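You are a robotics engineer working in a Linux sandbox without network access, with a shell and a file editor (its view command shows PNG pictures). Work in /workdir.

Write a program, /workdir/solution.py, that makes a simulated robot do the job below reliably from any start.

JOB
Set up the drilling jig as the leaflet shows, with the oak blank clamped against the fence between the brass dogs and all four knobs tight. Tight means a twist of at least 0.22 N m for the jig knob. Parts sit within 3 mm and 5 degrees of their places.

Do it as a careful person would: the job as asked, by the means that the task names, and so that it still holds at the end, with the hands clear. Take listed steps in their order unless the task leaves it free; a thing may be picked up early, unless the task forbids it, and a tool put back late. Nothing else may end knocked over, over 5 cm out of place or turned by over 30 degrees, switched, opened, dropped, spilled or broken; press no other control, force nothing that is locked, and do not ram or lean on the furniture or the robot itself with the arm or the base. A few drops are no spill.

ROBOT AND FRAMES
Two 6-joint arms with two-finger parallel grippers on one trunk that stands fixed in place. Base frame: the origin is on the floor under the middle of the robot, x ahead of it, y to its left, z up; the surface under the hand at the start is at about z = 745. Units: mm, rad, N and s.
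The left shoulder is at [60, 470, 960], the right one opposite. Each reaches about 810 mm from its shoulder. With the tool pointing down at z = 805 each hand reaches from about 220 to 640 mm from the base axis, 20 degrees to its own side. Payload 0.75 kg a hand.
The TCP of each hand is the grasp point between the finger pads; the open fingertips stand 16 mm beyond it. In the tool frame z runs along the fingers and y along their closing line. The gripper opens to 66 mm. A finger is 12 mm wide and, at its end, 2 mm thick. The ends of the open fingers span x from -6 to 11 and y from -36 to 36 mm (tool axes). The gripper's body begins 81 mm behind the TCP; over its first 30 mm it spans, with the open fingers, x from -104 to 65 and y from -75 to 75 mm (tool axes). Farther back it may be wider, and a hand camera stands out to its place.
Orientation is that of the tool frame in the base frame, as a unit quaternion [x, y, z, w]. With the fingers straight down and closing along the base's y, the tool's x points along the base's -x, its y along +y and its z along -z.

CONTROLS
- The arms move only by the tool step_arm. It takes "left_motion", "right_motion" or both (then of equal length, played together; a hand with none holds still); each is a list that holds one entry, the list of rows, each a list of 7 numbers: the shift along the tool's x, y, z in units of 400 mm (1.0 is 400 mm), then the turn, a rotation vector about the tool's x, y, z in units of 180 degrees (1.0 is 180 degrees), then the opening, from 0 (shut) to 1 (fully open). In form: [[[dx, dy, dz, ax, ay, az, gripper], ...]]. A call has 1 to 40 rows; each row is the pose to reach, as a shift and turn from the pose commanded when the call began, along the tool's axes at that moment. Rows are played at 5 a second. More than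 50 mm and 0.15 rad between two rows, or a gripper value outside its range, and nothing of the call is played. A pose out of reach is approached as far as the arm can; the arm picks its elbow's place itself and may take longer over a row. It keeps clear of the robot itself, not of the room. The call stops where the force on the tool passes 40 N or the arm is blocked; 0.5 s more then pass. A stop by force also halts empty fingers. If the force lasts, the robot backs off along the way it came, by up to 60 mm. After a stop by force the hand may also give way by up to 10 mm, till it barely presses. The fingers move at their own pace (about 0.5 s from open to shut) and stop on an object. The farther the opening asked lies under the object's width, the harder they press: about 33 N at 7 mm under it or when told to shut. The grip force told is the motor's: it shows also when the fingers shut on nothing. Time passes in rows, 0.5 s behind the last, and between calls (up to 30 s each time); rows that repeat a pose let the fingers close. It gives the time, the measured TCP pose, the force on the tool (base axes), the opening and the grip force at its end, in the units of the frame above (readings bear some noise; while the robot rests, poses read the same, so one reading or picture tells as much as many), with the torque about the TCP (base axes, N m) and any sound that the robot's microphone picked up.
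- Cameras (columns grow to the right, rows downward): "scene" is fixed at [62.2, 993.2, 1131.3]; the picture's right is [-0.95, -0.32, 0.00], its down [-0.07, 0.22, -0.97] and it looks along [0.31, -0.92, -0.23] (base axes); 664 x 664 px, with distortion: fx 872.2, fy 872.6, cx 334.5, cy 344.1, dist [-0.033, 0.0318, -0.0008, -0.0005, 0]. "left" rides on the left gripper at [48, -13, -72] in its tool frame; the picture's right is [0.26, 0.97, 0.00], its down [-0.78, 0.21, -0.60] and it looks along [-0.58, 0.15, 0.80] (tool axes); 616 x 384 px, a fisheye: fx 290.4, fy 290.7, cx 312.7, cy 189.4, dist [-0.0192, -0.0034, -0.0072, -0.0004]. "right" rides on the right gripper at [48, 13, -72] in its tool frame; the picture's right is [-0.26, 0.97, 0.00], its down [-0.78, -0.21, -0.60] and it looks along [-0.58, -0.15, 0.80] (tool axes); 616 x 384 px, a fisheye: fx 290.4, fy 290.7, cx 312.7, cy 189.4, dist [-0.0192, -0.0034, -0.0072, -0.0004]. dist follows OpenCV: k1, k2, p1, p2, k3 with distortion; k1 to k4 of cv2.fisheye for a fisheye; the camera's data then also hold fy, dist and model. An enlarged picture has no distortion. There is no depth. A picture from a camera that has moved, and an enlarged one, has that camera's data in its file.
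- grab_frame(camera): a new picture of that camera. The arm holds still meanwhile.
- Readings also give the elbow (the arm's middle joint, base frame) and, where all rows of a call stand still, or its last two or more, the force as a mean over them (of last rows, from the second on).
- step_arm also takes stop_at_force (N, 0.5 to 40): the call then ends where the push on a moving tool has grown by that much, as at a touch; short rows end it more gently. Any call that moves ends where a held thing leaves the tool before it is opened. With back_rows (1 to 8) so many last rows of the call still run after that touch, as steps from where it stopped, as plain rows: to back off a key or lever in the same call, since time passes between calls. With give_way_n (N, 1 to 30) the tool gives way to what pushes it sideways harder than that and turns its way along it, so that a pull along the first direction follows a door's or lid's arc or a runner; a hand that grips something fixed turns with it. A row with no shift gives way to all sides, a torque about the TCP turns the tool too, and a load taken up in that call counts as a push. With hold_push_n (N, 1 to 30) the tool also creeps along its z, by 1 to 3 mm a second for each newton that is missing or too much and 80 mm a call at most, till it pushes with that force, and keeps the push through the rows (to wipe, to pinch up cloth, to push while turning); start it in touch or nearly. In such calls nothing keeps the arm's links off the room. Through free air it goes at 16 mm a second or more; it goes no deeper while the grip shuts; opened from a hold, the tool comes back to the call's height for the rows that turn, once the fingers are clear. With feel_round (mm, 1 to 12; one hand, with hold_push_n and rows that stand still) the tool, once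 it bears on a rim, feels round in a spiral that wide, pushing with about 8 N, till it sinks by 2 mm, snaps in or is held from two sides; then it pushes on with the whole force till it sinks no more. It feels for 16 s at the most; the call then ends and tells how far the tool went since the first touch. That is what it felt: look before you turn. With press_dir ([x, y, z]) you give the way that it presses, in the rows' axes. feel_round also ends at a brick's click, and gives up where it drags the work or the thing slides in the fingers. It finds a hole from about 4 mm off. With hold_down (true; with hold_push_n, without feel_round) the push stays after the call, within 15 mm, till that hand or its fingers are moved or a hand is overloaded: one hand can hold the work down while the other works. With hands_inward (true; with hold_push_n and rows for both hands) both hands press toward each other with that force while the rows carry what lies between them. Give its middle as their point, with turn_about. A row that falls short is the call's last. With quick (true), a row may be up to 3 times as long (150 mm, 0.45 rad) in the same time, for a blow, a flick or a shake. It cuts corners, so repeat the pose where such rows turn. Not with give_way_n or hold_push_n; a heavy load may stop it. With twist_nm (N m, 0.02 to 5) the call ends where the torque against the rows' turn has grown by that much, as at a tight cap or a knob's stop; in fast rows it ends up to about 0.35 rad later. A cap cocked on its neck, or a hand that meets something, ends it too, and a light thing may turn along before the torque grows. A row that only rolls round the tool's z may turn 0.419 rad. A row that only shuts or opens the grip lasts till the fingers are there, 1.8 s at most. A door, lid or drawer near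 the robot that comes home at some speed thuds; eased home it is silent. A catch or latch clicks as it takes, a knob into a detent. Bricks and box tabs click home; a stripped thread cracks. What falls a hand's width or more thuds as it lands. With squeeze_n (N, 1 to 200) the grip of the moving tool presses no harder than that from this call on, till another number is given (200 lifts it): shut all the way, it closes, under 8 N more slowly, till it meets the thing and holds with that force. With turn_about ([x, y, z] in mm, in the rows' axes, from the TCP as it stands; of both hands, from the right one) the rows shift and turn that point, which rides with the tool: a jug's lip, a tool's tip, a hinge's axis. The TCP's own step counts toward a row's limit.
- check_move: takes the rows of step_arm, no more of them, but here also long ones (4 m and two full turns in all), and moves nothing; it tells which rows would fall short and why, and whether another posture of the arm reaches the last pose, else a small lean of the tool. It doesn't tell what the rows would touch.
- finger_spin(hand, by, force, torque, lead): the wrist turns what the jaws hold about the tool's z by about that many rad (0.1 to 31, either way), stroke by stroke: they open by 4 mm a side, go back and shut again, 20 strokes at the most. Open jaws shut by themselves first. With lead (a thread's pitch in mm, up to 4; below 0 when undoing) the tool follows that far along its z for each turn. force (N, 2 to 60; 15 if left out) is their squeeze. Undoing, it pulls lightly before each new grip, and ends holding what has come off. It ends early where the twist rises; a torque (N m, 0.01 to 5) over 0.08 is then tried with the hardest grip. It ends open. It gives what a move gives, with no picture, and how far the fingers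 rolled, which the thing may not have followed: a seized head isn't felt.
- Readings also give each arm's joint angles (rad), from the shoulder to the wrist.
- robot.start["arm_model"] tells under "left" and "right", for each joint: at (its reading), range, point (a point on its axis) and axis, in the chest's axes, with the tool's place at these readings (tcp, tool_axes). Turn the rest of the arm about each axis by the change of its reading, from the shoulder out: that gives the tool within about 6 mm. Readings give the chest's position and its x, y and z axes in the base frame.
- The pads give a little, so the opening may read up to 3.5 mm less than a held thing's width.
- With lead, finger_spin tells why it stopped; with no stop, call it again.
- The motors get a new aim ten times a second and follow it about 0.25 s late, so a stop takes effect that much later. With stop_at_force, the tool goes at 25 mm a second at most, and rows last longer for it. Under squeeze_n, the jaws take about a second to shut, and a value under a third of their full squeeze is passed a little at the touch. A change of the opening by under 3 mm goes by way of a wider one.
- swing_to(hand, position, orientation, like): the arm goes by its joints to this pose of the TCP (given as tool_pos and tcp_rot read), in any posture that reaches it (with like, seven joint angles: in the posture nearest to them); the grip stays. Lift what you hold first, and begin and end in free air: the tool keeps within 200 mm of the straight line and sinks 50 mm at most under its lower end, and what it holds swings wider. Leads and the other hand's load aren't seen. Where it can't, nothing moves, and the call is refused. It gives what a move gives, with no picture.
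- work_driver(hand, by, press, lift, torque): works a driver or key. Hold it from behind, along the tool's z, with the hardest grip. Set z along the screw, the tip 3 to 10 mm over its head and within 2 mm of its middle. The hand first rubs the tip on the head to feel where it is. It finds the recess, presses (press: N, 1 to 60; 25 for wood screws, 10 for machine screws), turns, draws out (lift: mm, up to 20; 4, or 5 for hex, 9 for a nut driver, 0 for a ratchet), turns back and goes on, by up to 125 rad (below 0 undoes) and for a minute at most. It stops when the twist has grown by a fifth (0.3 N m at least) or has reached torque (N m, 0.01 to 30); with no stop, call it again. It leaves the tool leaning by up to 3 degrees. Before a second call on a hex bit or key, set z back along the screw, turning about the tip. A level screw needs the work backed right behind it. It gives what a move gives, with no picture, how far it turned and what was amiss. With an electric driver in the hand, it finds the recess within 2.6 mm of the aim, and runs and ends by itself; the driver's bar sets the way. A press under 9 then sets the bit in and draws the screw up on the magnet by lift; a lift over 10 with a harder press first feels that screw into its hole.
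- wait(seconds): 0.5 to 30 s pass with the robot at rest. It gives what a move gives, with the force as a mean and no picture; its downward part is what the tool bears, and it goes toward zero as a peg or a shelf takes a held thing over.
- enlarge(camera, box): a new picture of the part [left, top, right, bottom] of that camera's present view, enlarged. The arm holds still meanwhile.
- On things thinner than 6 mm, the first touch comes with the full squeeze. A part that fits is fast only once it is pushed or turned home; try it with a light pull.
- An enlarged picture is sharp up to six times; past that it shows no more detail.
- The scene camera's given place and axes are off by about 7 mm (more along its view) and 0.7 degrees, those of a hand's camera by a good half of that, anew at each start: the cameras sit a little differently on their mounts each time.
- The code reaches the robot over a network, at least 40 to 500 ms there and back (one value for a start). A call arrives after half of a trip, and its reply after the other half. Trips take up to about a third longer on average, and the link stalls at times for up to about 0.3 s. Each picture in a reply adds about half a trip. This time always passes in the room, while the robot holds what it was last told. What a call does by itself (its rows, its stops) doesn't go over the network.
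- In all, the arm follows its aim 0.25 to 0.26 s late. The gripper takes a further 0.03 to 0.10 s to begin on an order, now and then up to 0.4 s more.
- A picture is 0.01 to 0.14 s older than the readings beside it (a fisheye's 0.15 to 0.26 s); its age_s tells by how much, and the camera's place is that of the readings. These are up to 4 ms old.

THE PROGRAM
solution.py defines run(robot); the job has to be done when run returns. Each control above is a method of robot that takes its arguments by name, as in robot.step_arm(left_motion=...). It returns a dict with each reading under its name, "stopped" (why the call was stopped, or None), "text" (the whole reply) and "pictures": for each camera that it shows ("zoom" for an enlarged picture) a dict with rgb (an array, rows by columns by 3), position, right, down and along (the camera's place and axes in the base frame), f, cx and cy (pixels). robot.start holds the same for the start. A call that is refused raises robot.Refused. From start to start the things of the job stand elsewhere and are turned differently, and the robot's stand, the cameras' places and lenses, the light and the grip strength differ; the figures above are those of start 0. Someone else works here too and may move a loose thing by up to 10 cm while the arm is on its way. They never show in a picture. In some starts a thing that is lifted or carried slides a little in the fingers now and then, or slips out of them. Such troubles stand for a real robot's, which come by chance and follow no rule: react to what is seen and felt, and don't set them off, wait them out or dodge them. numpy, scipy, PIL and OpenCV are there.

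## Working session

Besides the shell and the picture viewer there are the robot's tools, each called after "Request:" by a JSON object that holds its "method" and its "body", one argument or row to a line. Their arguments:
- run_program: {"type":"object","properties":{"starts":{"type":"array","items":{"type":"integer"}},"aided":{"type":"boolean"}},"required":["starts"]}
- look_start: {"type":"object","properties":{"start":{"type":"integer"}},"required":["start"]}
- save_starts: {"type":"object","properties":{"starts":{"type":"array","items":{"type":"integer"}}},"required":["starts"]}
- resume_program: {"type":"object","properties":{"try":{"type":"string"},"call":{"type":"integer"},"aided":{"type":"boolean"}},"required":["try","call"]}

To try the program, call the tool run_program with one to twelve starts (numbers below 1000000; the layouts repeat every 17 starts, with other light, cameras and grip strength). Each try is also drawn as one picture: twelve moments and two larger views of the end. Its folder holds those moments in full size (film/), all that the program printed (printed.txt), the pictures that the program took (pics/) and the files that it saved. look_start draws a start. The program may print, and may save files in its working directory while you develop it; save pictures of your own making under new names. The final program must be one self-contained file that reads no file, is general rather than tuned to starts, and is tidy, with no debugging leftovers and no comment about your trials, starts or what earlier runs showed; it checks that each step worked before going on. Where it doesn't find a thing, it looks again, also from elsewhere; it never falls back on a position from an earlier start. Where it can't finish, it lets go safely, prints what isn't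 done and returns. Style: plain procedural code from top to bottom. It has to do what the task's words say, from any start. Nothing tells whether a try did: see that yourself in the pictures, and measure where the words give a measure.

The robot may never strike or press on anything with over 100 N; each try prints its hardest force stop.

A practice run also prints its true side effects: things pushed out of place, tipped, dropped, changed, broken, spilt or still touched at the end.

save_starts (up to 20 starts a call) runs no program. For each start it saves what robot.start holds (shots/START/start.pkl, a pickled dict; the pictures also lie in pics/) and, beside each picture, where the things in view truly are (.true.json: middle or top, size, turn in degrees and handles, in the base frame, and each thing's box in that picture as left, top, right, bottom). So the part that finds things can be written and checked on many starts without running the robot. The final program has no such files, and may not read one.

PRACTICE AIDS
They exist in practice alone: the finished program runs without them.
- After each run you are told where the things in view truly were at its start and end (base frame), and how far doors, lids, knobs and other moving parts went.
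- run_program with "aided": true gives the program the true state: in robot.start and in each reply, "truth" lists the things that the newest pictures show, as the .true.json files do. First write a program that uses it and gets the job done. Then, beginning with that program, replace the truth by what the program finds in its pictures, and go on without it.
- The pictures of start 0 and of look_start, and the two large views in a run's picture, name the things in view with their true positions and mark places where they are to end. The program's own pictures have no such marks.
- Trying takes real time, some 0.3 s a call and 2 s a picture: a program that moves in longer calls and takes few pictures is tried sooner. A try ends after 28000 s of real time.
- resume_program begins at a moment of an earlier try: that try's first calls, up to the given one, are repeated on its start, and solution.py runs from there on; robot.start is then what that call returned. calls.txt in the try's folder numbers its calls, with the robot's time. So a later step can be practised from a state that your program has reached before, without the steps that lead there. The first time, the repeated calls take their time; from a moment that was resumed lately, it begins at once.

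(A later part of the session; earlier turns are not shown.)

```bash
cd /workdir; cat src/p1.py src/p2.py
```

```text
"""Sets up the drilling jig. Lengths are in mm and angles in rad unless a name says degrees.

The hand cameras find the plate, which also serves as the target on which both arms are
calibrated. Each part is then found, grasped, measured in the hand, put in and checked.
"""
import cv2
import numpy as np
from scipy.spatial.transform import Rotation

X, Y, Z = np.eye(3)
DEG = np.pi / 180
TABLE, MAT = 745.0, 756.0

SHOULDER = {'left': np.array([60.0, 470.0, 959.9]), 'right': np.array([60.0, -470.0, 959.9])}
SIGN = {'left': np.array([-1.0, 1, 1, -1, 1, -1]), 'right': np.ones(6)}
UPPER, BEND, FORE, HAND = 305.86, 0.1957, 300.1, 199.7
JOINTS = [0, 1, 3, 4, 5, 6]
LOW = np.array([-3.05, -1.81, 0.50, -3.05, 0.15, -3.05]) + 0.03
HIGH = np.array([3.05, 1.22, 3.10, 3.05, 2.19, 3.05]) - 0.03
LENS = np.array([48.5, 0.0, -73.0])
FULL_OPENING = 66.0

WORLD = {}
ARMS = {}
PARTS = []


# ---------------------------------------------------------------- geometry

def rot(w):
    return cv2.Rodrigues(np.asarray(w, float))[0]


def turn_of(R):
    return Rotation.from_matrix(R).as_rotvec()


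def pose(p=(0, 0, 0), R=None):
    T = np.eye(4)
    T[:3, 3] = p
    if R is not None:
        T[:3, :3] = R
    return T


def spin(angle, axis=Z):
    return pose(R=rot(angle * axis))


def inv(T):
    return pose(-T[:3, :3].T @ T[:3, 3], T[:3, :3].T)


def apply(T, points):
    return np.asarray(points, float) @ T[:3, :3].T + T[:3, 3]


def twist(d):
    return pose(d[:3], rot(d[3:]))


def gap(A, B):
    """Shift and turn that take pose A to pose B, in base axes."""
    return np.r_[B[:3, 3] - A[:3, 3], turn_of(B[:3, :3] @ A[:3, :3].T)]


def shifted(T, d):
    return pose(d) @ T


def heading(T):
    return np.arctan2(T[1, 0], T[0, 0])


def length(v):
    return float(np.linalg.norm(v))


def wrap(angle, period=2 * np.pi):
    return (angle + period / 2) % period - period / 2


def hand_pose(p, yaw=0.0, tilt=0.0, roll=0.0):
    """The camera looks towards yaw; with tilt the fingers lean that way too."""
    return pose(p, rot(yaw * Z) @ rot((np.pi - tilt) * Y) @ rot(roll * X))


# ---------------------------------------------------------------- arm model

def chain(h, q, jacobian=False):
    base = rot(q[0] * Z)
    fore = base @ rot((q[1] + q[2]) * Y)
    rolled = fore @ rot(q[3] * Z)
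    R = rolled @ rot(q[4] * Y) @ rot(q[5] * Z)
    elbow = SHOULDER[h] + UPPER * base @ rot((q[1] + BEND) * Y)[:, 2]
    wrist = elbow + FORE * fore[:, 2]
    T = pose(wrist + HAND * R[:, 2], R)
    if not jacobian:
        return T
    axes = np.array([Z, base[:, 1], base[:, 1], fore[:, 2], rolled[:, 1], R[:, 2]])
    points = np.array([SHOULDER[h], SHOULDER[h], elbow, wrist, wrist, wrist])
    return T, np.vstack([np.cross(axes, T[:3, 3] - points).T, axes.T])


def about(point, d):
    return pose(point) @ twist(d) @ pose(-point)


def set_errors(h, errors):
    """Errors of an arm: six joint offsets, the place of its base and the mount of its camera."""
    ARMS[h].update(errors=errors, base=about(SHOULDER[h], errors[6:12]), mount=about(LENS, errors[12:]))


def true_pose(h, q=None):
    arm = ARMS[h]
    return arm['base'] @ chain(h, (arm['q'] if q is None else q) + arm['errors'][:6])


def joints_for(h, T, slack=0.0):
    """Joint readings at which the tool truly is at T, or None where the arm does not reach."""
    arm = ARMS[h]
    T = inv(arm['base']) @ T
    w = T[:3, 3] - HAND * T[:3, 2] - SHOULDER[h]
    cosine = (w @ w - UPPER ** 2 - FORE ** 2) / (2 * UPPER * FORE)
    if abs(cosine) >= 1:
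        return None
    fold = np.arccos(cosine)
    swing = np.arctan2(w[1], w[0])
    pitch = np.arctan2(np.hypot(w[0], w[1]), w[2]) - np.arctan2(FORE * np.sin(fold), UPPER + FORE * cosine)
    M = (rot(swing * Z) @ rot((pitch + fold) * Y)).T @ T[:3, :3]
    q = np.array([swing, pitch - BEND, fold + BEND, np.arctan2(M[1, 2], M[0, 2]),
                  np.arccos(np.clip(M[2, 2], -1, 1)), np.arctan2(M[2, 1], -M[2, 0])]) - arm['errors'][:6]
    return q if np.all(q > LOW + slack) and np.all(q < HIGH - slack) else None


# ---------------------------------------------------------------- motion

def note(reply):
    """Keep the readings; the tool's finer position sharpens the rounded joint angles."""
    weight = np.r_[[25.0] * 3, [1200.0] * 3]
    for h, arm in ARMS.items():
        q = np.array(reply[h + '_joint angles'])[JOINTS] * SIGN[h]
        read = pose(reply[h + '_tool_pos'], Rotation.from_quat(reply[h + '_tcp_rot']).as_matrix())
        T, J = chain(h, q, True)
        J = J * weight[:, None]
        arm['q'] = q + np.linalg.solve(J.T @ J + np.eye(6) / 0.0004 ** 2, J.T @ (gap(T, read) * weight))
        arm['width'] = reply[h + '_gripper_width']
    return reply


def begin(robot):
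    WORLD.clear()
    PARTS.clear()
    WORLD['robot'] = robot
    for h in SHOULDER:
        ARMS[h] = dict(command=np.array(robot.start['arm_model'][h]['at'])[JOINTS] * SIGN[h],
                       opening=FULL_OPENING, held=None, sightings=[],
                       lag=np.array([[0, -15, -8, 0, 0, 0], [4, 12, 5, 2, 2, 3]]).T / 1000.0,
                       doubt=np.array([np.diag([0.003, 0.001]) ** 2] * 6))
        set_errors(h, np.zeros(18))
    note(robot.start)


def send(h, commands, openings=None, **options):
    """Play joint commands, one a row; steps too long for a row are divided."""
    arm = ARMS[h]
    openings = np.broadcast_to(arm['opening'] if openings is None else openings, len(commands))
    steps, last, before = [], arm['command'], chain(h, arm['command'])
    for q, opening in zip(commands, openings):
        after = chain(h, q)
        d = gap(before, after)
        count = int(max(length(d[:3]) / 44, length(d[3:]) / 0.14)) + 1
        steps += [(last + (q - last) * (k + 1) / count, opening) for k in range(count)]
        last, before = q, after
    for first in range(0, len(steps), 40):
        origin, rows = inv(chain(h, arm['command'])), []
        for q, opening in steps[first:first + 40]:
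            D = origin @ chain(h, q)
            rows.append(np.r_[D[:3, 3] / 400, turn_of(D[:3, :3]) / np.pi, opening / FULL_OPENING].tolist())
        reply = note(WORLD['robot'].step_arm(**{h + '_motion': [rows]}, **options))
        arm.update(command=q, opening=float(opening))
        if reply['stopped']:
            break
    return reply


def learn_lag(h, way, travelled):
    """Track each joint's sag and its friction band from how far it stays behind its command."""
    arm = ARMS[h]
    for j in np.flatnonzero(way):
        row = np.array([1.0, way[j]])
        loaded = j in (1, 2)
        doubt = arm['doubt'][j] + np.diag([0.0002 + (0.006 if loaded else 0.001) * travelled, 0.0001 + 0.001 * loaded * travelled]) ** 2
        gain = doubt @ row / (row @ doubt @ row + 0.003 ** 2)
        arm['lag'][j] += gain * (arm['command'][j] - arm['q'][j] - row @ arm['lag'][j])
        arm['lag'][j, 1] = np.clip(arm['lag'][j, 1], 0.0015, 0.03)
        arm['doubt'][j] = doubt - np.outer(gain, row @ doubt)


def lead(h, start, targets, pace):
    """Commands that take the joints through the targets, each leading by its friction band."""
    lag = ARMS[h]['lag']
    commands, way = [], np.zeros(6)
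    for q in targets:
        way = np.where(np.abs(q - start) > 0.0005, np.sign(q - start), 0)
        d = gap(chain(h, start), chain(h, q))
        count = int(max(length(d[:3]), length(d[3:]) * 260, np.abs(q - start).max() * 130) / pace) + 1
        commands += [start + (q - start) * (k + 1) / count + lag[:, 0] + way * lag[:, 1] for k in range(count)]
        start = q
    return commands, way


def drive(h, targets, pace=35.0, opening=None, free=True, rest=1):
    """Move through joint targets at about pace mm a row. Free: nothing is touched on the way."""
    start = ARMS[h]['q']
    commands, way = lead(h, start, targets, pace)
    reply = send(h, commands + commands[-1:] * rest, opening)
    if free and not reply['stopped']:
        moved = ARMS[h]['q'] - (targets[-2] if len(targets) > 1 else start)
        learn_lag(h, way * (way * moved > 0.0004), min(1.0, length(ARMS[h]['q'] - start)))
    return reply


def resync(h, q):
    """Go to joint angles by an absolute order, after which the commanded pose is known exactly."""
    T = chain(h, q)
    note(WORLD['robot'].swing_to(hand=h, position=T[:3, 3].tolist(), like=np.insert(q * SIGN[h], 2, 0).tolist(),
                                 orientation=Rotation.from_matrix(T[:3, :3]).as_quat().tolist()))
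    ARMS[h]['command'] = q


# ---------------------------------------------------------------- shapes
# A part's frame lies in the middle of its underside, x along its length. An edge point is a
# row of: position, direction, the normals of its two faces and the way out of the part.

def edge_line(a, b, first, second, out, step):
    a, b = np.array(a, float), np.array(b, float)
    count = max(3, int(length(b - a) / step))
    points = a + (np.arange(count)[:, None] + 0.5) / count * (b - a)
    return np.hstack([points, np.tile(np.r_[(b - a) / length(b - a), first, second, out], (count, 1))])


def edge_ring(centre, radius, face=Z, hole=False, count=20):
    angles = np.arange(count) * 2 * np.pi / count
    radial = np.c_[np.cos(angles), np.sin(angles), 0 * angles]
    faces = np.tile(face, (count, 1))
    rest = (0 * radial, -radial) if hole else (radial, radial + faces)
    return np.hstack([centre + radius * radial, np.cross(Z, radial), faces, *rest])


def edge_box(half_x, half_y, height, step):
    half, rows = np.array([half_x, half_y, height / 2]), []
    for k in range(3):
        i, j = (k + 1) % 3, (k + 2) % 3
        along = np.eye(3)[k] * (half[k] - 1)
        for first in (np.eye(3)[i], -np.eye(3)[i]):
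            for second in (np.eye(3)[j], -np.eye(3)[j]):
                middle = height / 2 * Z + (first + second) * (half - 0.15)
                rows.append(edge_line(middle - along, middle + along, first, second, first + second, step))
    return np.vstack(rows)


def edge_rim(centre, half_x, half_y, step, sign):
    corners = np.array(centre) + np.array([[-1, -1, 0], [1, -1, 0], [1, 1, 0], [-1, 1, 0]]) * [half_x, half_y, 0]
    return np.vstack([edge_line(corners[k], corners[(k + 1) % 4], Z, 0 * Z, sign * out, step)
                      for k, out in enumerate((-Y, X, Y, -X))])


def edge_holes(places, radius, height):
    return [edge_ring(np.array([x, 0, z]), radius, face, True, 12) for x in places for z, face in ((height, Z), (0, -Z))]


KNOB = [18.0, 2.1, 0.4]


def knob_outline(z, face):
    angles = np.arange(48) * np.pi / 24
    radius = KNOB[0] + KNOB[1] * np.cos(6 * angles) + KNOB[2] * np.cos(12 * angles)
    points = np.c_[radius * np.cos(angles), radius * np.sin(angles), 0 * angles + z]
    along = np.roll(points, -1, 0) - np.roll(points, 1, 0)
    along /= np.linalg.norm(along, axis=1)[:, None]
    out = np.cross(along, Z)
    return np.hstack([points, along, np.tile(face, (48, 1)), out, out])


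STUDS = [(70, -120, 79), (70, 120, 79), (-22, -55, 75), (-22, 55, 75)]

# edges; rods (x, y, radius, bottom, top) whose outline depends on the view;
# solids (x, y, half length, half width or 0 if round, bottom, top); period of the part's symmetry
SHAPES = {
    'plate': dict(edges=np.vstack([edge_rim((0, 0, 30), 99.85, 149.85, 7, 1), edge_rim((29, 0, 30), 25.6, 25.6, 4, -1)]
                                  + [edge_ring(np.array([x, side * y, 30]), radius, Z, True)
                                     for x, y, radius in ((30, 90.2, 9.9), (-70, 55, 8.45)) for side in (-1, 1)]),
                  rods=[(x, y, 4, 33, top - 8) for x, y, top in STUDS],
                  solids=[(0, 0, 100, 150, 0, 30)] + [(x, y, 4, 0, 30, top) for x, y, top in STUDS],
                  period=2 * np.pi),
    'strip': dict(edges=edge_box(50, 4, 8, 4), rods=[], solids=[(0, 0, 50, 4, 0, 8)], period=np.pi),
    'insert': dict(edges=edge_box(25, 25, 18, 3), rods=[], solids=[(0, 0, 25, 25, 0, 18)], period=np.pi / 2),
    'fence': dict(edges=np.vstack([edge_box(150, 14, 36, 6)] + edge_holes((-120, 120), 4.5, 36)), rods=[],
                  solids=[(0, 0, 150, 14, 0, 36)], period=np.pi),
    'blank': dict(edges=edge_box(80, 25, 18, 4), rods=[], solids=[(0, 0, 80, 25, 0, 18)], period=np.pi),
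    'arm': dict(edges=np.vstack([edge_box(60, 12, 14, 4)] + edge_holes((0, -48), 4.5, 14)), rods=[],
                solids=[(0, 0, 60, 12, 0, 14)], period=2 * np.pi),
    'dog': dict(edges=np.vstack([edge_ring(39.3 * Z, 8.9), edge_ring(0.7 * Z, 8.9, -Z)]), rods=[(0, 0, 9.5, 3, 37)],
                solids=[(0, 0, 9.5, 0, 0, 40)], period=0),
    'post': dict(edges=np.vstack([edge_ring(36 * Z, 7.9), edge_ring(0.3 * Z, 7.7, -Z), edge_ring(44.7 * Z, 3.6, count=10)]),
                 rods=[(0, 0, 8, 2, 34), (0, 0, 4, 38, 44)], solids=[(0, 0, 8, 0, 0, 36), (0, 0, 4, 0, 36, 45)], period=0),
    'washer': dict(edges=np.vstack([edge_ring(2 * Z, 12, count=32), edge_ring(0 * Z, 12, -Z, count=32)] + edge_holes((0,), 4.3, 2)),
                   rods=[], solids=[(0, 0, 12, 0, 0, 2)], period=0),
    'knob': dict(edges=np.vstack([knob_outline(20, Z), knob_outline(13, -Z), edge_ring(23 * Z, 5.5, Z, True, 24), edge_ring(23 * Z, 4.1, Z, True, 16),
                                  edge_ring(0 * Z, 11, -Z)]),
                 rods=[(0, 0, 11, 1, 9)], solids=[(0, 0, 11, 0, 0, 10), (0, 0, 20.5, 0, 10, 23)], period=np.pi / 3),
}

# cross-sections of a finger in the tool frame: z, least x, greatest x, inner and outer y beyond half the opening
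FINGER = np.array([[16, -2.5, 7.8, 0, 2], [0, -9.5, 12, 0.5, 10], [-27, -21, 19, 3, 23],
                   [-41, -27, 28, 4, 28], [-62, -27, 28, 4, 28]], float)


def outline(kind, eye):
    """The edge points of a part that face an eye (in the part's frame), and which are on its silhouette."""
    rows = [SHAPES[kind]['edges']]
    for x, y, radius, bottom, top in SHAPES[kind]['rods']:
        towards = np.array([eye[0] - x, eye[1] - y, 0])
        if length(towards) > radius + 1:
            for side in (-1, 1):
                out = rot(side * np.arccos(radius / length(towards)) * Z) @ towards / length(towards)
                foot = np.array([x, y, 0]) + radius * out
                rows.append(edge_line(foot + bottom * Z, foot + top * Z, towards / length(towards), 0 * Z, out, 2.5))
    rows = np.vstack(rows)
    sight = eye - rows[:, :3]
    sight /= np.linalg.norm(sight, axis=1)[:, None]
    first, second = (sight * rows[:, 6:9]).sum(1), (sight * rows[:, 9:12]).sum(1)
    seen = np.maximum(first, second) > 0.08
    return rows[seen], (np.minimum(first, second) <= 0.0)[seen]


def shadowed(points, eye, things):
    """Which points the eye cannot see behind the solids of the given (kind, pose) pairs."""
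    hidden = np.zeros(len(points), bool)
    for kind, T in things:
        local = inv(T)
        origin = apply(local, eye)
        ray = apply(local, points) - origin + 1e-9
        for x, y, half_x, half_y, bottom, top in SHAPES[kind]['solids']:
            reach = np.array([half_x, half_y or half_x]) + 0.7
            a = (np.r_[[x, y] - reach, bottom + 0.4] - origin) / ray
            b = (np.r_[[x, y] + reach, top - 0.4] - origin) / ray
            enter, leave = np.minimum(a, b).max(1), np.maximum(a, b).min(1)
            hidden |= (enter < leave) & (enter < 0.99) & (leave > 0)
    return hidden


# ---------------------------------------------------------------- pictures

def project(view, points):
    Q = apply(inv(view['camera']), points)
    radius = np.hypot(Q[..., 0], Q[..., 1]) + 1e-9
    angle = np.arctan2(radius, Q[..., 2])
    square, k = np.minimum(angle * angle, 1.5), view['dist']
    scale = angle * (1 + square * (k[0] + square * (k[1] + square * (k[2] + square * k[3])))) / radius
    return np.stack([Q[..., 0] * scale * view['f'] + view['cx'], Q[..., 1] * scale * view['fy'] + view['cy']], -1)


def sample(image, uv, outside=0):
    uv = np.asarray(uv, np.float32)
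    if uv.ndim == 2:
        return sample(image, uv[None], outside)[0]
    return cv2.remap(image, uv[..., 0], uv[..., 1], cv2.INTER_LINEAR, borderValue=outside)


def aim_view(view):
    view['tool'] = true_pose(view['hand'], view['q'])
    view['camera'] = view['tool'] @ ARMS[view['hand']]['mount'] @ ARMS[view['hand']]['lens']


def past_fingers(view):
    mask = cv2.erode((cv2.blur(view['rgb'].max(2), (5, 5)) > 6).astype(np.uint8), np.ones((9, 9), np.uint8))
    for side in (-1, 1):
        corners = [project(view, apply(view['tool'], [[x, side * (view['width'] / 2 + y), z + 0.7]
                                                     for x in (x0 - 1, x1 + 1) for y in (y0 - 0.8, y1 + 1)]))
                   for z, x0, x1, y0, y1 in FINGER]
        for pair in zip(corners, corners[1:]):
            cv2.fillConvexPoly(mask, cv2.convexHull(np.round(np.vstack(pair)).astype(np.int32)), 0)
    return mask


def make_view(h, picture):
    """A picture with its camera's calibrated pose and a mask of the pixels that show the room."""
    arm = ARMS[h]
    view = {key: picture[key] for key in ('rgb', 'f', 'fy', 'cx', 'cy', 'dist')}
    axes = Rotation.from_matrix(np.array([picture['right'], picture['down'], picture['along']]).T).as_matrix()
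    T, J = chain(h, arm['q'], True)
    lens = arm.setdefault('lens', inv(T) @ pose(picture['position'], axes))
    arm['q'] = arm['q'] + np.linalg.solve(J, gap(T, pose(picture['position'], axes) @ inv(lens)))
    view.update(hand=h, q=arm['q'], width=arm['width'])
    aim_view(view)
    dark = (cv2.GaussianBlur(view['rgb'], (0, 0), 1).max(2) < 66).astype(np.uint8)
    labels = cv2.connectedComponents(cv2.morphologyEx(dark, cv2.MORPH_OPEN, np.ones((3, 3), np.uint8)))[1]
    border = np.unique(np.r_[labels[-1], labels[:, 0], labels[:, -1]])
    blocked = np.isin(labels, border[border > 0]).astype(np.uint8)
    view['clear'] = 1 - cv2.dilate(blocked, np.ones((7, 7), np.uint8))
    view['open'] = past_fingers(view)
    return view


def look(h):
    return make_view(h, WORLD['robot'].grab_frame(camera=h)['pictures'][h])


def ramp(value, zero, one):
    return np.clip((value - zero) / (one - zero), 0, 1)


def likeness(view, kind):
    """For each pixel, from 0 to 1, how well its colour, taken relative to the mat's, suits a kind of thing."""
    image = cv2.GaussianBlur(view['rgb'], (0, 0), 0.8).astype(np.float32)
    if kind == 'plate':
        pale = image.min(2)
        return ramp(pale / np.percentile(pale[view['clear'] > 0], 88), 0.66, 0.86).astype(np.float32)
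    red, green, blue = np.log(image / ARMS[view['hand']]['tint'] + 0.03).transpose(2, 0, 1)
    light, warm, yellow = (red + green + blue) / 3, red - green, green - blue
    crimson, brass = ramp(warm - yellow, 0.35, 0.65), ramp(yellow - 0.5 * warm, 0.3, 0.5)
    oak = ramp(yellow, 0.1, 0.18) * ramp(warm, 0.08, 0.16) * ramp(warm, 0.46, 0.38) * (1 - brass)
    return {'mat': lambda: ramp(np.hypot(warm, yellow), 0.11, 0.06) * ramp(np.abs(light), 0.55, 0.4),
            'arm': lambda: crimson,
            'dog': lambda: brass,
            'post': lambda: ramp(-warm - yellow, 0.35, 0.7),
            'fence': lambda: ramp(warm, 0.26, 0.37) * (1 - crimson) * (1 - brass),
            'knob': lambda: ramp(-light, 0.35, 0.65) * ramp(np.hypot(warm - 0.08, yellow), 0.3, 0.18),
            'washer': lambda: ramp(warm - yellow, 0.04, 0.1) * ramp(np.abs(warm + yellow), 0.17, 0.09) * ramp(light, -0.6, -0.4),
            }.get(kind, lambda: oak)().astype(np.float32)


def mask_for(view, kind):
    """The black knobs cannot be told from the fingers by colour, so they use the fingers' known shape."""
    return view['open' if kind == 'knob' else 'clear']


def edge_offsets(image, mask, uv, normal, reach, signed):
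    """How far along its normal each edge point lies from the nearest strong edge of the picture,
    whether there is one, and how much brighter its inner side is (from -1 to 1)."""
    steps = np.arange(-reach - 1.5, reach + 1.51, 0.5)
    line = uv[:, None] + steps[None, :, None] * normal[:, None]
    along = np.c_[-normal[:, 1], normal[:, 0]][:, None]
    profile = (sample(image, line - along) + sample(image, line) + sample(image, line + along)) / 3
    change = profile[:, :-4] - profile[:, 4:]
    strength = np.maximum(change, 0) * 60 if signed else np.linalg.norm(change, axis=2) / 2
    middle, steps = strength[:, 1:-1], steps[3:-3]
    peak = (middle >= strength[:, :-2]) & (middle > strength[:, 2:]) & (sample(mask, line[:, 3:-3]) > 0)
    score = peak * np.minimum(middle, 40) * np.exp(-(steps / reach) ** 2)
    best, rows = score.argmax(1), np.arange(len(uv))
    a, b, c = (strength[rows, best + k] for k in range(3))
    glare = 0 * b if signed else np.tanh(change[rows, best + 1].mean(1) / 60)
    return steps[best] + 0.25 * (a - c) / np.minimum(a - 2 * b + c, -1e-6), (score.max(1) > 0) & (b > 5), glare


def edge_terms(kind, T, view, image, reach, others):
    """Offsets of a part's edges in one view, and their derivatives by a twist in the part's frame
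    and by glare, which widens whatever is bright. A grey image is a colour's likeness."""
    eye = view['camera'][:3, 3]
    rows, rim = outline(kind, apply(inv(T), eye))
    rows = rows[rim] if image.ndim == 2 else rows
    points = apply(T, rows[:, :3])
    uv = project(view, points)
    mask = mask_for(view, kind)
    keep = (sample(mask, uv) > 0) & (uv.min(1) > 3) & np.all(uv < np.array(mask.shape[::-1]) - 4, 1)
    keep &= ~shadowed(points, eye, others)
    if not keep.any():
        return np.zeros((0, 7)), np.zeros(0), np.zeros(0, bool), len(rows)
    total, rows, points, uv = len(rows), rows[keep], points[keep], uv[keep]
    slope = np.stack([(project(view, points + 0.1 * T[:3, k]) - uv) / 0.1 for k in range(3)], 2)
    along, out = (np.einsum('nij,nj->ni', slope, rows[:, k:k + 3]) for k in (3, 12))
    normal = np.c_[-along[:, 1], along[:, 0]] / (np.linalg.norm(along, axis=1)[:, None] + 1e-9)
    normal *= np.where((normal * out).sum(1) < 0, -1, 1)[:, None]
    pull = np.einsum('ni,nij->nj', normal, slope)
    offsets, found, glare = edge_offsets(image, mask, uv, normal, reach, image.ndim == 2)
    return np.c_[pull, np.cross(rows[:, :3], pull), glare], offsets, found, total


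def fit(kind, start, views, spread, reaches, others=(), frame=None, by_colour=0):
    """Fit a part's edges to the views. Spread: how far (mm, degrees) it may lie from the start, in
    the axes of frame (the base's by default). The first by_colour rounds use the colour's outline."""
    axes = start[:3, :3] if frame is None else frame[:3, :3].T @ start[:3, :3]
    root = np.diag([0, 0, 0, 0, 0, 0, 1 / 0.4])
    root[:6, :6] = np.kron(np.eye(2), axes) / (np.array(spread) * [1, 1, 1, DEG, DEG, DEG])[:, None]
    prior, T = root.T @ root, start
    images = [likeness(view, kind) for view in views] if by_colour else None
    for k, reach in enumerate(reaches):
        if k == by_colour:
            images = [view['rgb'].astype(np.float32) for view in views]
        terms = [edge_terms(kind, T, view, image, reach, others) for view, image in zip(views, images)]
        J, offsets, found = (np.concatenate([term[n] for term in terms]) for n in range(3))
        away = inv(start) @ T
        away, d = np.r_[away[:3, 3], turn_of(away[:3, :3]), 0], np.zeros(7)
        for width in (1.0, 0.5, 0.3, 0.25, 0.25):
            weight = found / (1 + ((offsets - J @ d) / (width * reach)) ** 2) ** 2 / (0.3 * reach) ** 2
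            information = J.T @ (J * weight[:, None]) + prior
            d = np.linalg.solve(information, J.T @ (weight * offsets) - prior @ away)
        T = T @ twist(d[:6])
    good = int((found & (np.abs(offsets - J @ d) < 0.9)).sum())
    return dict(pose=T, good=good, match=good / max(len(found), 1), seen=len(found) / max(sum(t[3] for t in terms), 1),
                covariance=np.linalg.inv(information)[:6, :6], glare=d[6])


def from_above(views, kind, z, low, high, cell):
    """A map of the colour's likeness on the level z, averaged over the views, and how often each cell is seen."""
    xs, ys = np.meshgrid(np.arange(low[0], high[0], cell), np.arange(low[1], high[1], cell))
    points = np.stack([xs, ys, 0 * xs + z], -1)
    total, count = np.zeros(xs.shape, np.float32), np.zeros(xs.shape, np.float32)
    for view in views:
        uv = project(view, points)
        sight = view['camera'][:3, 3] - points
        weight = sample(mask_for(view, kind), uv) * (sight[..., 2] / np.linalg.norm(sight, axis=2)) ** 4
        total += weight * sample(likeness(view, kind), uv)
        count += weight
    return total / np.maximum(count, 1e-6), count


def footprint(half_x, half_y, yaw, cell, rim):
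    """A kernel that averages over a rectangle (or disc) and subtracts the mean of a rim around it."""
    size = int((np.hypot(half_x, half_y) + 1.5 * rim) / cell) + 1
    xs, ys = np.meshgrid(*[np.arange(-size, size + 1) * cell] * 2)
    u, v = xs * np.cos(yaw) + ys * np.sin(yaw), ys * np.cos(yaw) - xs * np.sin(yaw)
    beyond = np.maximum(np.abs(u) - half_x, np.abs(v) - half_y) if half_y else np.hypot(u, v) - half_x
    inside, around = (beyond < 0) & (beyond > -2 * rim), (beyond > 0.2 * rim) & (beyond < 1.2 * rim)
    return (inside / inside.sum() - 0.7 * around / around.sum()).astype(np.float32)


def peaks(image, half_x, half_y, yaws, low, cell, rim, most, least):
    """The best places (score, x, y, yaw) for a footprint in a map."""
    scores = np.array([cv2.filter2D(image, -1, footprint(half_x, half_y, yaw, cell, rim), borderType=cv2.BORDER_CONSTANT)
                       for yaw in yaws])
    best, found = scores.max(0), []
    while len(found) < most and best.max() > least:
        row, column = np.unravel_index(best.argmax(), best.shape)
        found.append((float(best[row, column]), low[0] + column * cell, low[1] + row * cell, yaws[scores[:, row, column].argmax()]))
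        cv2.circle(best, (int(column), int(row)), int(max(0.6 * half_x, 20) / cell), -1.0, -1)
    return found


def search_plate(view, others=()):
    """Find the plate anywhere in a view, also with a camera that is some degrees off."""
    low, high = (250, -650), (800, 350)
    pale, count = from_above([view], 'plate', MAT + 30, low, high, 5)
    pale = np.where(count > 0.02, pale, 0.5).astype(np.float32)
    fits = []
    for _, x, y, yaw in peaks(pale, 100, 150, np.arange(-36, 37, 6) * DEG, low, 5, 22, 4, 0.2):
        for dx, dy in ((0, 0), (15, 0), (-15, 0), (30, 0), (-30, 0), (0, 20), (0, -20)):
            start = pose([x + dx, y + dy, MAT], rot(yaw * Z))
            fits.append(fit('plate', start, [view], (40, 40, 20, 4, 4, 8), (24, 18, 14, 10, 7, 5, 4, 3, 2, 2), others, by_colour=5))
            if fits[-1]['match'] > 0.7 and fits[-1]['good'] > 120:
                return fits[-1]
    best = max(fits, key=lambda f: f['good'], default=None)
    return best if best and best['match'] > 0.55 and best['good'] > 70 else None
```

```bash
cd /workdir; cat src/p3.py src/p4.py
```

```text
# ---------------------------------------------------------------- clearance and travel

MAP_LOW, MAP_SIZE = np.array([50, -950]), (1700, 900)


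def block(low, high, step):
    """Points on the faces of a box."""
    grid = np.stack(np.meshgrid(*[np.linspace(a, b, int((b - a) / step) + 2) for a, b in zip(low, high)]), -1).reshape(-1, 3)
    return grid[np.any(np.isclose(grid, low) | np.isclose(grid, high), 1)]


def finger_points():
    slices = []
    for z in np.r_[np.arange(16, -30, -2.0), np.arange(-30, -63, -4.0)]:
        x0, x1, y0, y1 = (np.interp(-z, -FINGER[:, 0], FINGER[:, k]) for k in range(1, 5))
        ring = block((x0, y0, 0), (x1, y1, 9), 4)
        slices.append(ring[np.isclose(ring[:, 2], 3)] * [1, 1, 0] + z * Z)
    return np.vstack(slices)


ONE_FINGER = finger_points()
BODY = np.vstack([block((-22, -75, -111), (22, 75, -68), 10), block((22, -26, -111), (65, 26, -81), 9),
                  block((38, -25, -90), (60, 25, -68), 7), block((-104, -30, -125), (-22, 30, -81), 10),
                  block((-38, -40, -240), (38, 40, -111), 14)])


def fingers(opening):
    one = ONE_FINGER + opening / 2 * Y
    return np.vstack([one, one * [1, -1, 1]])


def solid_corners(solid):
    x, y, half_x, half_y, bottom, top = solid
    if half_y:
        rim = np.array([[-1, -1], [1, -1], [1, 1], [-1, 1]]) * [half_x, half_y]
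    else:
        rim = half_x * np.c_[np.cos(np.arange(16) * np.pi / 8), np.sin(np.arange(16) * np.pi / 8)]
    return np.vstack([np.c_[rim + [x, y], np.full(len(rim), z)] for z in (bottom, top)])


def part_points(kind):
    shape = SHAPES[kind]
    return np.vstack([shape['edges'][:, :3]] + [solid_corners(solid) for solid in shape['solids']])


def things(*left_out):
    """Kind and pose of the plate and of every part that lies somewhere known."""
    return [(p['kind'], p['pose']) for p in [WORLD['plate']] + PARTS
            if p['pose'] is not None and not any(p is other for other in left_out)]


def raise_map(heights, corners, z):
    hull = cv2.convexHull((corners[:, :2] - MAP_LOW).astype(np.float32))[:, 0]
    x0, y0 = np.maximum(hull.min(0).astype(int) - 1, 0)
    x1, y1 = np.maximum(hull.max(0).astype(int) + 2, 0)
    window = heights[y0:y1, x0:x1]
    if window.size:
        inside = np.zeros(window.shape, np.uint8)
        cv2.fillConvexPoly(inside, np.round((hull - [x0, y0]) * 16).astype(np.int32), 1, shift=4)
        np.maximum(window, inside * np.float32(z), out=window)


def height_map(items, leaflet=True):
    """How high the room reaches over each square millimetre, with the given things in it."""
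    heights = np.full(MAP_SIZE, TABLE, np.float32)
    heights[:, :170 - MAP_LOW[0]] = 840
    (x0, y0), (x1, y1) = WORLD['mat']
    raise_map(heights, np.array([[x0, y0], [x1, y0], [x1, y1], [x0, y1]]), MAT)
    for rise in range(0, 280 * leaflet, 10):
        foot, middle = x1 + 5 + 0.55 * rise, (y0 + y1) / 2
        raise_map(heights, np.array([[x, middle + y] for x in (foot, foot + 200) for y in (-230, 230)]), TABLE + rise + 10)
    for kind, T in items:
        for solid in SHAPES[kind]['solids']:
            corners = apply(T, solid_corners(solid))
            raise_map(heights, corners, corners[:, 2].max())
    return heights


def widened(heights, margin):
    return cv2.dilate(heights, cv2.getStructuringElement(cv2.MORPH_ELLIPSE, (2 * margin + 1,) * 2))


def headroom(heights, points):
    cells = np.clip(np.round(points[:, :2] - MAP_LOW).astype(int), 0, np.array(MAP_SIZE[::-1]) - 1)
    return float((points[:, 2] - heights[cells[:, 1], cells[:, 0]]).min())


def joints_near(h, T):
    """Joints for T, or for the nearest pose towards the shoulder that the arm reaches."""
    back = (SHOULDER[h] - T[:3, 3]) * [1, 1, 0]
    for distance in (0, 4, 8, 14, 20, 30, 45):
        q = joints_for(h, shifted(T, back / length(back) * distance))
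        if q is not None:
            return q
    return None


def moving_points(h):
    arm = ARMS[h]
    points = [fingers(arm['opening'])[::4], BODY[::2]]
    if arm['held']:
        points.append(apply(arm['held']['grip'], part_points(arm['held']['kind'])))
    return np.vstack(points)


def travel(h, goal, opening=None):
    """Rise as far as the way needs, swing across by the joints and sink onto the goal pose."""
    arm, other = ARMS[h], 'left' if h == 'right' else 'right'
    if not ARMS[other].get('parked'):
        park(other)
    arm['parked'] = False
    return cross(h, goal, opening)


def cross(h, goal, opening=None):
    arm = ARMS[h]
    heights, points, start = widened(height_map(things()), 12), moving_points(h), true_pose(h)
    last, route = joints_near(h, goal), None
    if last is None:
        return False
    lowest = min(start[2, 3], goal[2, 3])
    for level in lowest + np.arange(0, 260, 15):
        up, down = (joints_near(h, shifted(T, max(level - T[2, 3], 0) * Z)) for T in (start, goal))
        if up is None or down is None:
            continue
        route = [up, down, last]
        count = int(np.abs(down - up).max() / 0.04) + 2
        if all(headroom(heights, apply(true_pose(h, up + (down - up) * s), points)) > 14 for s in np.linspace(0, 1, count)):
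            break
    route = [q for q, before in zip(route or [last], [arm['q']] + (route or [])) if np.abs(q - before).max() > 0.002]
    if not route:
        return True
    return not drive(h, route, 26.0 if arm['held'] else 38.0, opening)['stopped']


def park(h):
    side = np.sign(SHOULDER[h][1])
    cross(h, hand_pose([300, side * 440, 990], -side * 10 * DEG))
    ARMS[h]['parked'] = True


# ---------------------------------------------------------------- calibration

def viewpoint(h, target, distance, yaw, tilt, roll=0.0):
    """The tool pose from which the camera sees the target in the free space above the fingers."""
    T = hand_pose(target, yaw, tilt, roll)
    side = 13 * np.sign(-SHOULDER[h][1])
    return T @ pose(-(LENS + side * Y) - distance * np.array([-0.33, -side * 0.007, 0.94]))


def bearing(h, point):
    return np.arctan2(point[1] - SHOULDER[h][1], point[0] - SHOULDER[h][0])


def add_sighting(view, found):
    relative = inv(view['camera']) @ found['pose']
    back = inv(relative)
    carry = np.block([[back[:3, :3], np.cross(back[:3, 3], back[:3, :3].T).T], [np.zeros((3, 3)), back[:3, :3]]])
    noise = carry @ np.diag([0.15] * 3 + [0.0005] * 3) ** 2 @ carry.T
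    covariance = found['covariance'] + noise
    arm = ARMS[view['hand']]
    arm['sightings'].append((view['q'], arm['lens'] @ relative, np.linalg.cholesky(np.linalg.inv(covariance)).T))


def solve_errors():
    """Find the errors of both arms, and the plate's place, that explain all sightings of the plate."""
    scale = np.array([0.04] * 6 + [4.0] * 3 + [0.007] * 3 + [5.0] * 3 + [0.007] * 3)
    plate = WORLD['plate']

    def residuals(x):
        plate['pose'] = pose([x[0], x[1], MAT], rot(x[2] * Z))
        back, rows = inv(plate['pose']), [x[3:]]
        for h, errors in zip(ARMS, x[3:].reshape(2, 18)):
            set_errors(h, errors * scale)
            for q, relative, root in ARMS[h]['sightings']:
                D = back @ true_pose(h, q) @ ARMS[h]['mount'] @ relative
                row = root @ np.r_[D[:3, 3], cv2.Rodrigues(D[:3, :3])[0].ravel()]
                rows.append(row)
        return np.concatenate(rows)

    x = np.concatenate([[*plate['pose'][:2, 3], heading(plate['pose'])]] + [arm['errors'] / scale for arm in ARMS.values()])
    for _ in range(3):
        r = residuals(x)
        J = np.array([(residuals(x + 1e-3 * e) - r) / 1e-3 for e in np.eye(len(x))]).T
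        x = x - np.linalg.lstsq(J, r, rcond=None)[0]
    return np.linalg.norm(residuals(x)[36:].reshape(-1, 6), axis=1)


def calibration_poses(h, count):
    """Reachable, clear and widely differing poses from which an arm's camera sees the plate."""
    random = np.random.default_rng(1)
    centre = apply(WORLD['plate']['pose'], [0, 0, 30])
    heights, points = widened(height_map(things()), 25), moving_points(h)
    options = []
    for _ in range(2500):
        target = centre + random.uniform([-50, -70, 0], [30, 70, 0])
        T = viewpoint(h, target, random.uniform(190, 380), bearing(h, centre) + random.uniform(-100, 100) * DEG,
                      random.uniform(-30, 48) * DEG, random.uniform(-28, 28) * DEG)
        q = joints_for(h, T, 0.08)
        if q is not None and 900 < T[2, 3] < 1060 and T[0, 3] > 260 and abs(q[3]) < 1.2 and headroom(heights, apply(T, points)) > 55:
            options.append((q, T))
    weight, chosen = np.array([3, 2, 1.5, 1.2, 1.5, 0.8]), [ARMS[h]['q']]
    poses = []
    while options and len(poses) < count:
        q, T = options.pop(int(np.argmax([min(length((q - c) * weight) for c in chosen) for q, _ in options])))
        chosen.append(q)
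        poses.append((q, T))
    return poses


def calibrate(h, count):
    arm, views = ARMS[h], []
    poses = calibration_poses(h, count)
    while poses:
        travel(h, poses.pop(int(np.argmin([np.abs(q - arm['q']).max() for q, _ in poses])))[1])
        view = look(h)
        found = fit('plate', WORLD['plate']['pose'], [view], (15, 15, 15, 3, 3, 3), (16, 10, 6, 4, 3, 2, 2), by_colour=3)
        if found['match'] < 0.7:
            found = search_plate(view)
        if found and found['good'] > 60:
            add_sighting(view, found)
            misfit = solve_errors()
            print(h, found['good'], round(found['match'], 2), np.round(misfit.max(), 1))
        views.append(view)
    return views


def inspect(h, target, distance, yaw=0.0):
    """Go where the camera sees the target from about that far, as steeply as the reach allows, and look."""
    heights, points = widened(height_map(things()), 12), moving_points(h)
    for tilt in (-15, -5, 5, 15, 25, 35, 45):
        for turn in (0, 0.5, 1):
            T = viewpoint(h, target, distance, yaw + turn * wrap(bearing(h, target) - yaw), tilt * DEG)
            if joints_for(h, T, 0.03) is not None and headroom(heights, apply(T, points)) > 20:
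                travel(h, T)
                return look(h)
    return None


def nearer_hand(point):
    return 'left' if point[1] > 0 else 'right'


# ---------------------------------------------------------------- finding things

MAT_HALF = np.array([170.0, 400.0])
STOCK = {'fence': 1, 'blank': 1, 'insert': 1, 'arm': 2, 'dog': 2, 'post': 2, 'knob': 4, 'washer': 4}


def learn_tint(h, views):
    """The mat's colour in one camera, taken from all round the plate."""
    band = apply(WORLD['plate']['pose'], [[x, side * y, 0] for x in range(-200, 100, 10) for y in (175, 240, 310) for side in (-1, 1)])
    colours = []
    for view in views:
        uv = project(view, band)
        colours.append(sample(view['rgb'], uv)[sample(view['clear'], uv) > 0])
    ARMS[h]['tint'] = np.median(np.vstack(colours), 0).astype(np.float32)


def measure_mat(views):
    low, high = WORLD['mat'] + [[-120], [120]]
    green, count = from_above(views, 'mat', MAT, low, high, 3)
    green = np.where(count > 0.02, green, 0.4).astype(np.float32)
    for _, x, y, _ in peaks(green, MAT_HALF[0] - 3, MAT_HALF[1] - 3, [0.0], low, 3, 12, 1, 0.2):
        WORLD['mat'] = np.array([x, y]) + [-MAT_HALF, MAT_HALF]


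def rests(kind):
    """The ways a part can lie on a level surface: its pose about the middle of its footprint, the
    footprint's half sizes and its height."""
    solids = np.array(SHAPES[kind]['solids'])
    half_x, half_y, height = solids[:, 2].max(), solids[:, 3].max(), solids[:, 5].max()
    ways = [(pose(), half_x, half_y, height)]
    if kind == 'washer':
        ways.insert(0, (pose(8 * Z), half_x, half_y, height + 16))
    if kind in ('dog', 'post'):
        ways.append((pose([-height / 2, 0, half_x], rot(np.pi / 2 * Y)), height / 2, half_x, 2 * half_x))
    if kind in ('arm', 'fence', 'blank', 'insert'):
        ways.append((pose([0, height / 2, half_y], rot(np.pi / 2 * X)), half_x, height / 2, 2 * half_y))
    return ways


def middle_of(kind, T):
    return apply(T, SHAPES[kind]['solids'][-1][5] / 2 * Z)


def best_views(kind, T, views, count):
    def worth(view):
        uv = project(view, apply(T, SHAPES[kind]['edges'][::3, :3]))
        return (sample(mask_for(view, kind), uv) > 0).mean() / length(view['camera'][:3, 3] - T[:3, 3])
    return [view for view in sorted(views, key=worth)[::-1][:count] if worth(view) > 0]


def filled(kind, T, views, others):
    """How much of the part's supposed picture has its colour."""
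    points = np.vstack([solid_corners(solid) for solid in SHAPES[kind]['solids']])
    centre = points.mean(0)
    points = apply(T, np.vstack([centre + (points - centre) * share for share in (0.45, 0.6, 0.75)]))
    values = []
    for view in views:
        uv = project(view, points)
        seen = (sample(mask_for(view, kind), uv) > 0) & ~shadowed(points, view['camera'][:3, 3], others)
        values += list(sample(likeness(view, kind), uv)[seen])
    return float(np.mean(values)) if values else 0.0


def try_place(kind, start, views, others, level):
    """Fit a part from a rough pose; level: it lies flat on what is under it."""
    spread = (15, 15, 0.7, 0.4, 0.4, 15) if level else (15, 15, 6, 15, 15, 15)
    size = 290 / min(length(view['camera'][:3, 3] - start[:3, 3]) for view in views)
    found = fit(kind, start, views, spread, (max(10, 8 * size), 7, 5, 3, 3, 2, 2), others, by_colour=3)
    found['score'] = found['match'] * min(1, found['good'] / 25) - (0 if level else 0.06)
    return found


def search(kind, views, low, high, others, most):
    """Up to so many parts of a kind within a rectangle of the table, the surest first."""
    ground = height_map([(k, T) for k, T in others if k == 'plate'], False)
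    candidates, period = [], SHAPES[kind]['period']
    for way, (rest, half_x, half_y, height) in enumerate(rests(kind)):
        colour = from_above(views, kind, MAT - 3 + height / 2, low, high, 2)[0]
        yaws = np.arange(0, np.pi / 2 if half_x == half_y else np.pi, min(0.3, 8 / half_x)) if half_y else [0.0]
        for _, x, y, yaw in peaks(colour, half_x, half_y, yaws, low, 2, 6, most + 3, 0.25):
            floor = -headroom(ground, np.array([[x, y, 0]]))
            for flip in (0, np.pi) if half_y and (kind == 'post' or period > 4) else (0, period / 2) if kind == 'knob' else (0,):
                start = pose([x, y, floor], rot((yaw + flip) * Z)) @ rest
                near = best_views(kind, start, views, 3)
                if not near or floor > MAT + 31:
                    continue
                found = try_place(kind, start, near, others, True)
                if found['match'] < 0.85 and len(near) > 1 and kind != 'washer':
                    found = max(found, try_place(kind, start, near, others, False), key=lambda f: f['score'])
                found['score'] *= min(1.0, filled(kind, found['pose'], near, others) / 0.6) * (0.95 if way else 1)
                candidates.append(found)
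    chosen = []
    for found in sorted(candidates, key=lambda f: -f['score']):
        taken = [middle_of(k, T) for k, T in others if k == kind] + [middle_of(kind, f['pose']) for f in chosen]
        if found['score'] > 0.45 and all(length(middle_of(kind, found['pose']) - p) > 16 for p in taken):
            chosen.append(found)
    return chosen[:most]


def add_strips():
    """The washers lie in pairs on thin strips of wood, which the fingers have to miss."""
    washers = [p['pose'][:3, 3] for p in PARTS if p['kind'] == 'washer' and p['pose'] is not None]
    for k, a in enumerate(washers):
        for b in washers[:k]:
            if length(a - b) < 85:
                PARTS.append(dict(kind='strip', pose=pose([*(a + b)[:2] / 2, MAT], rot(np.arctan2(*(a - b)[1::-1]) * Z))))
```

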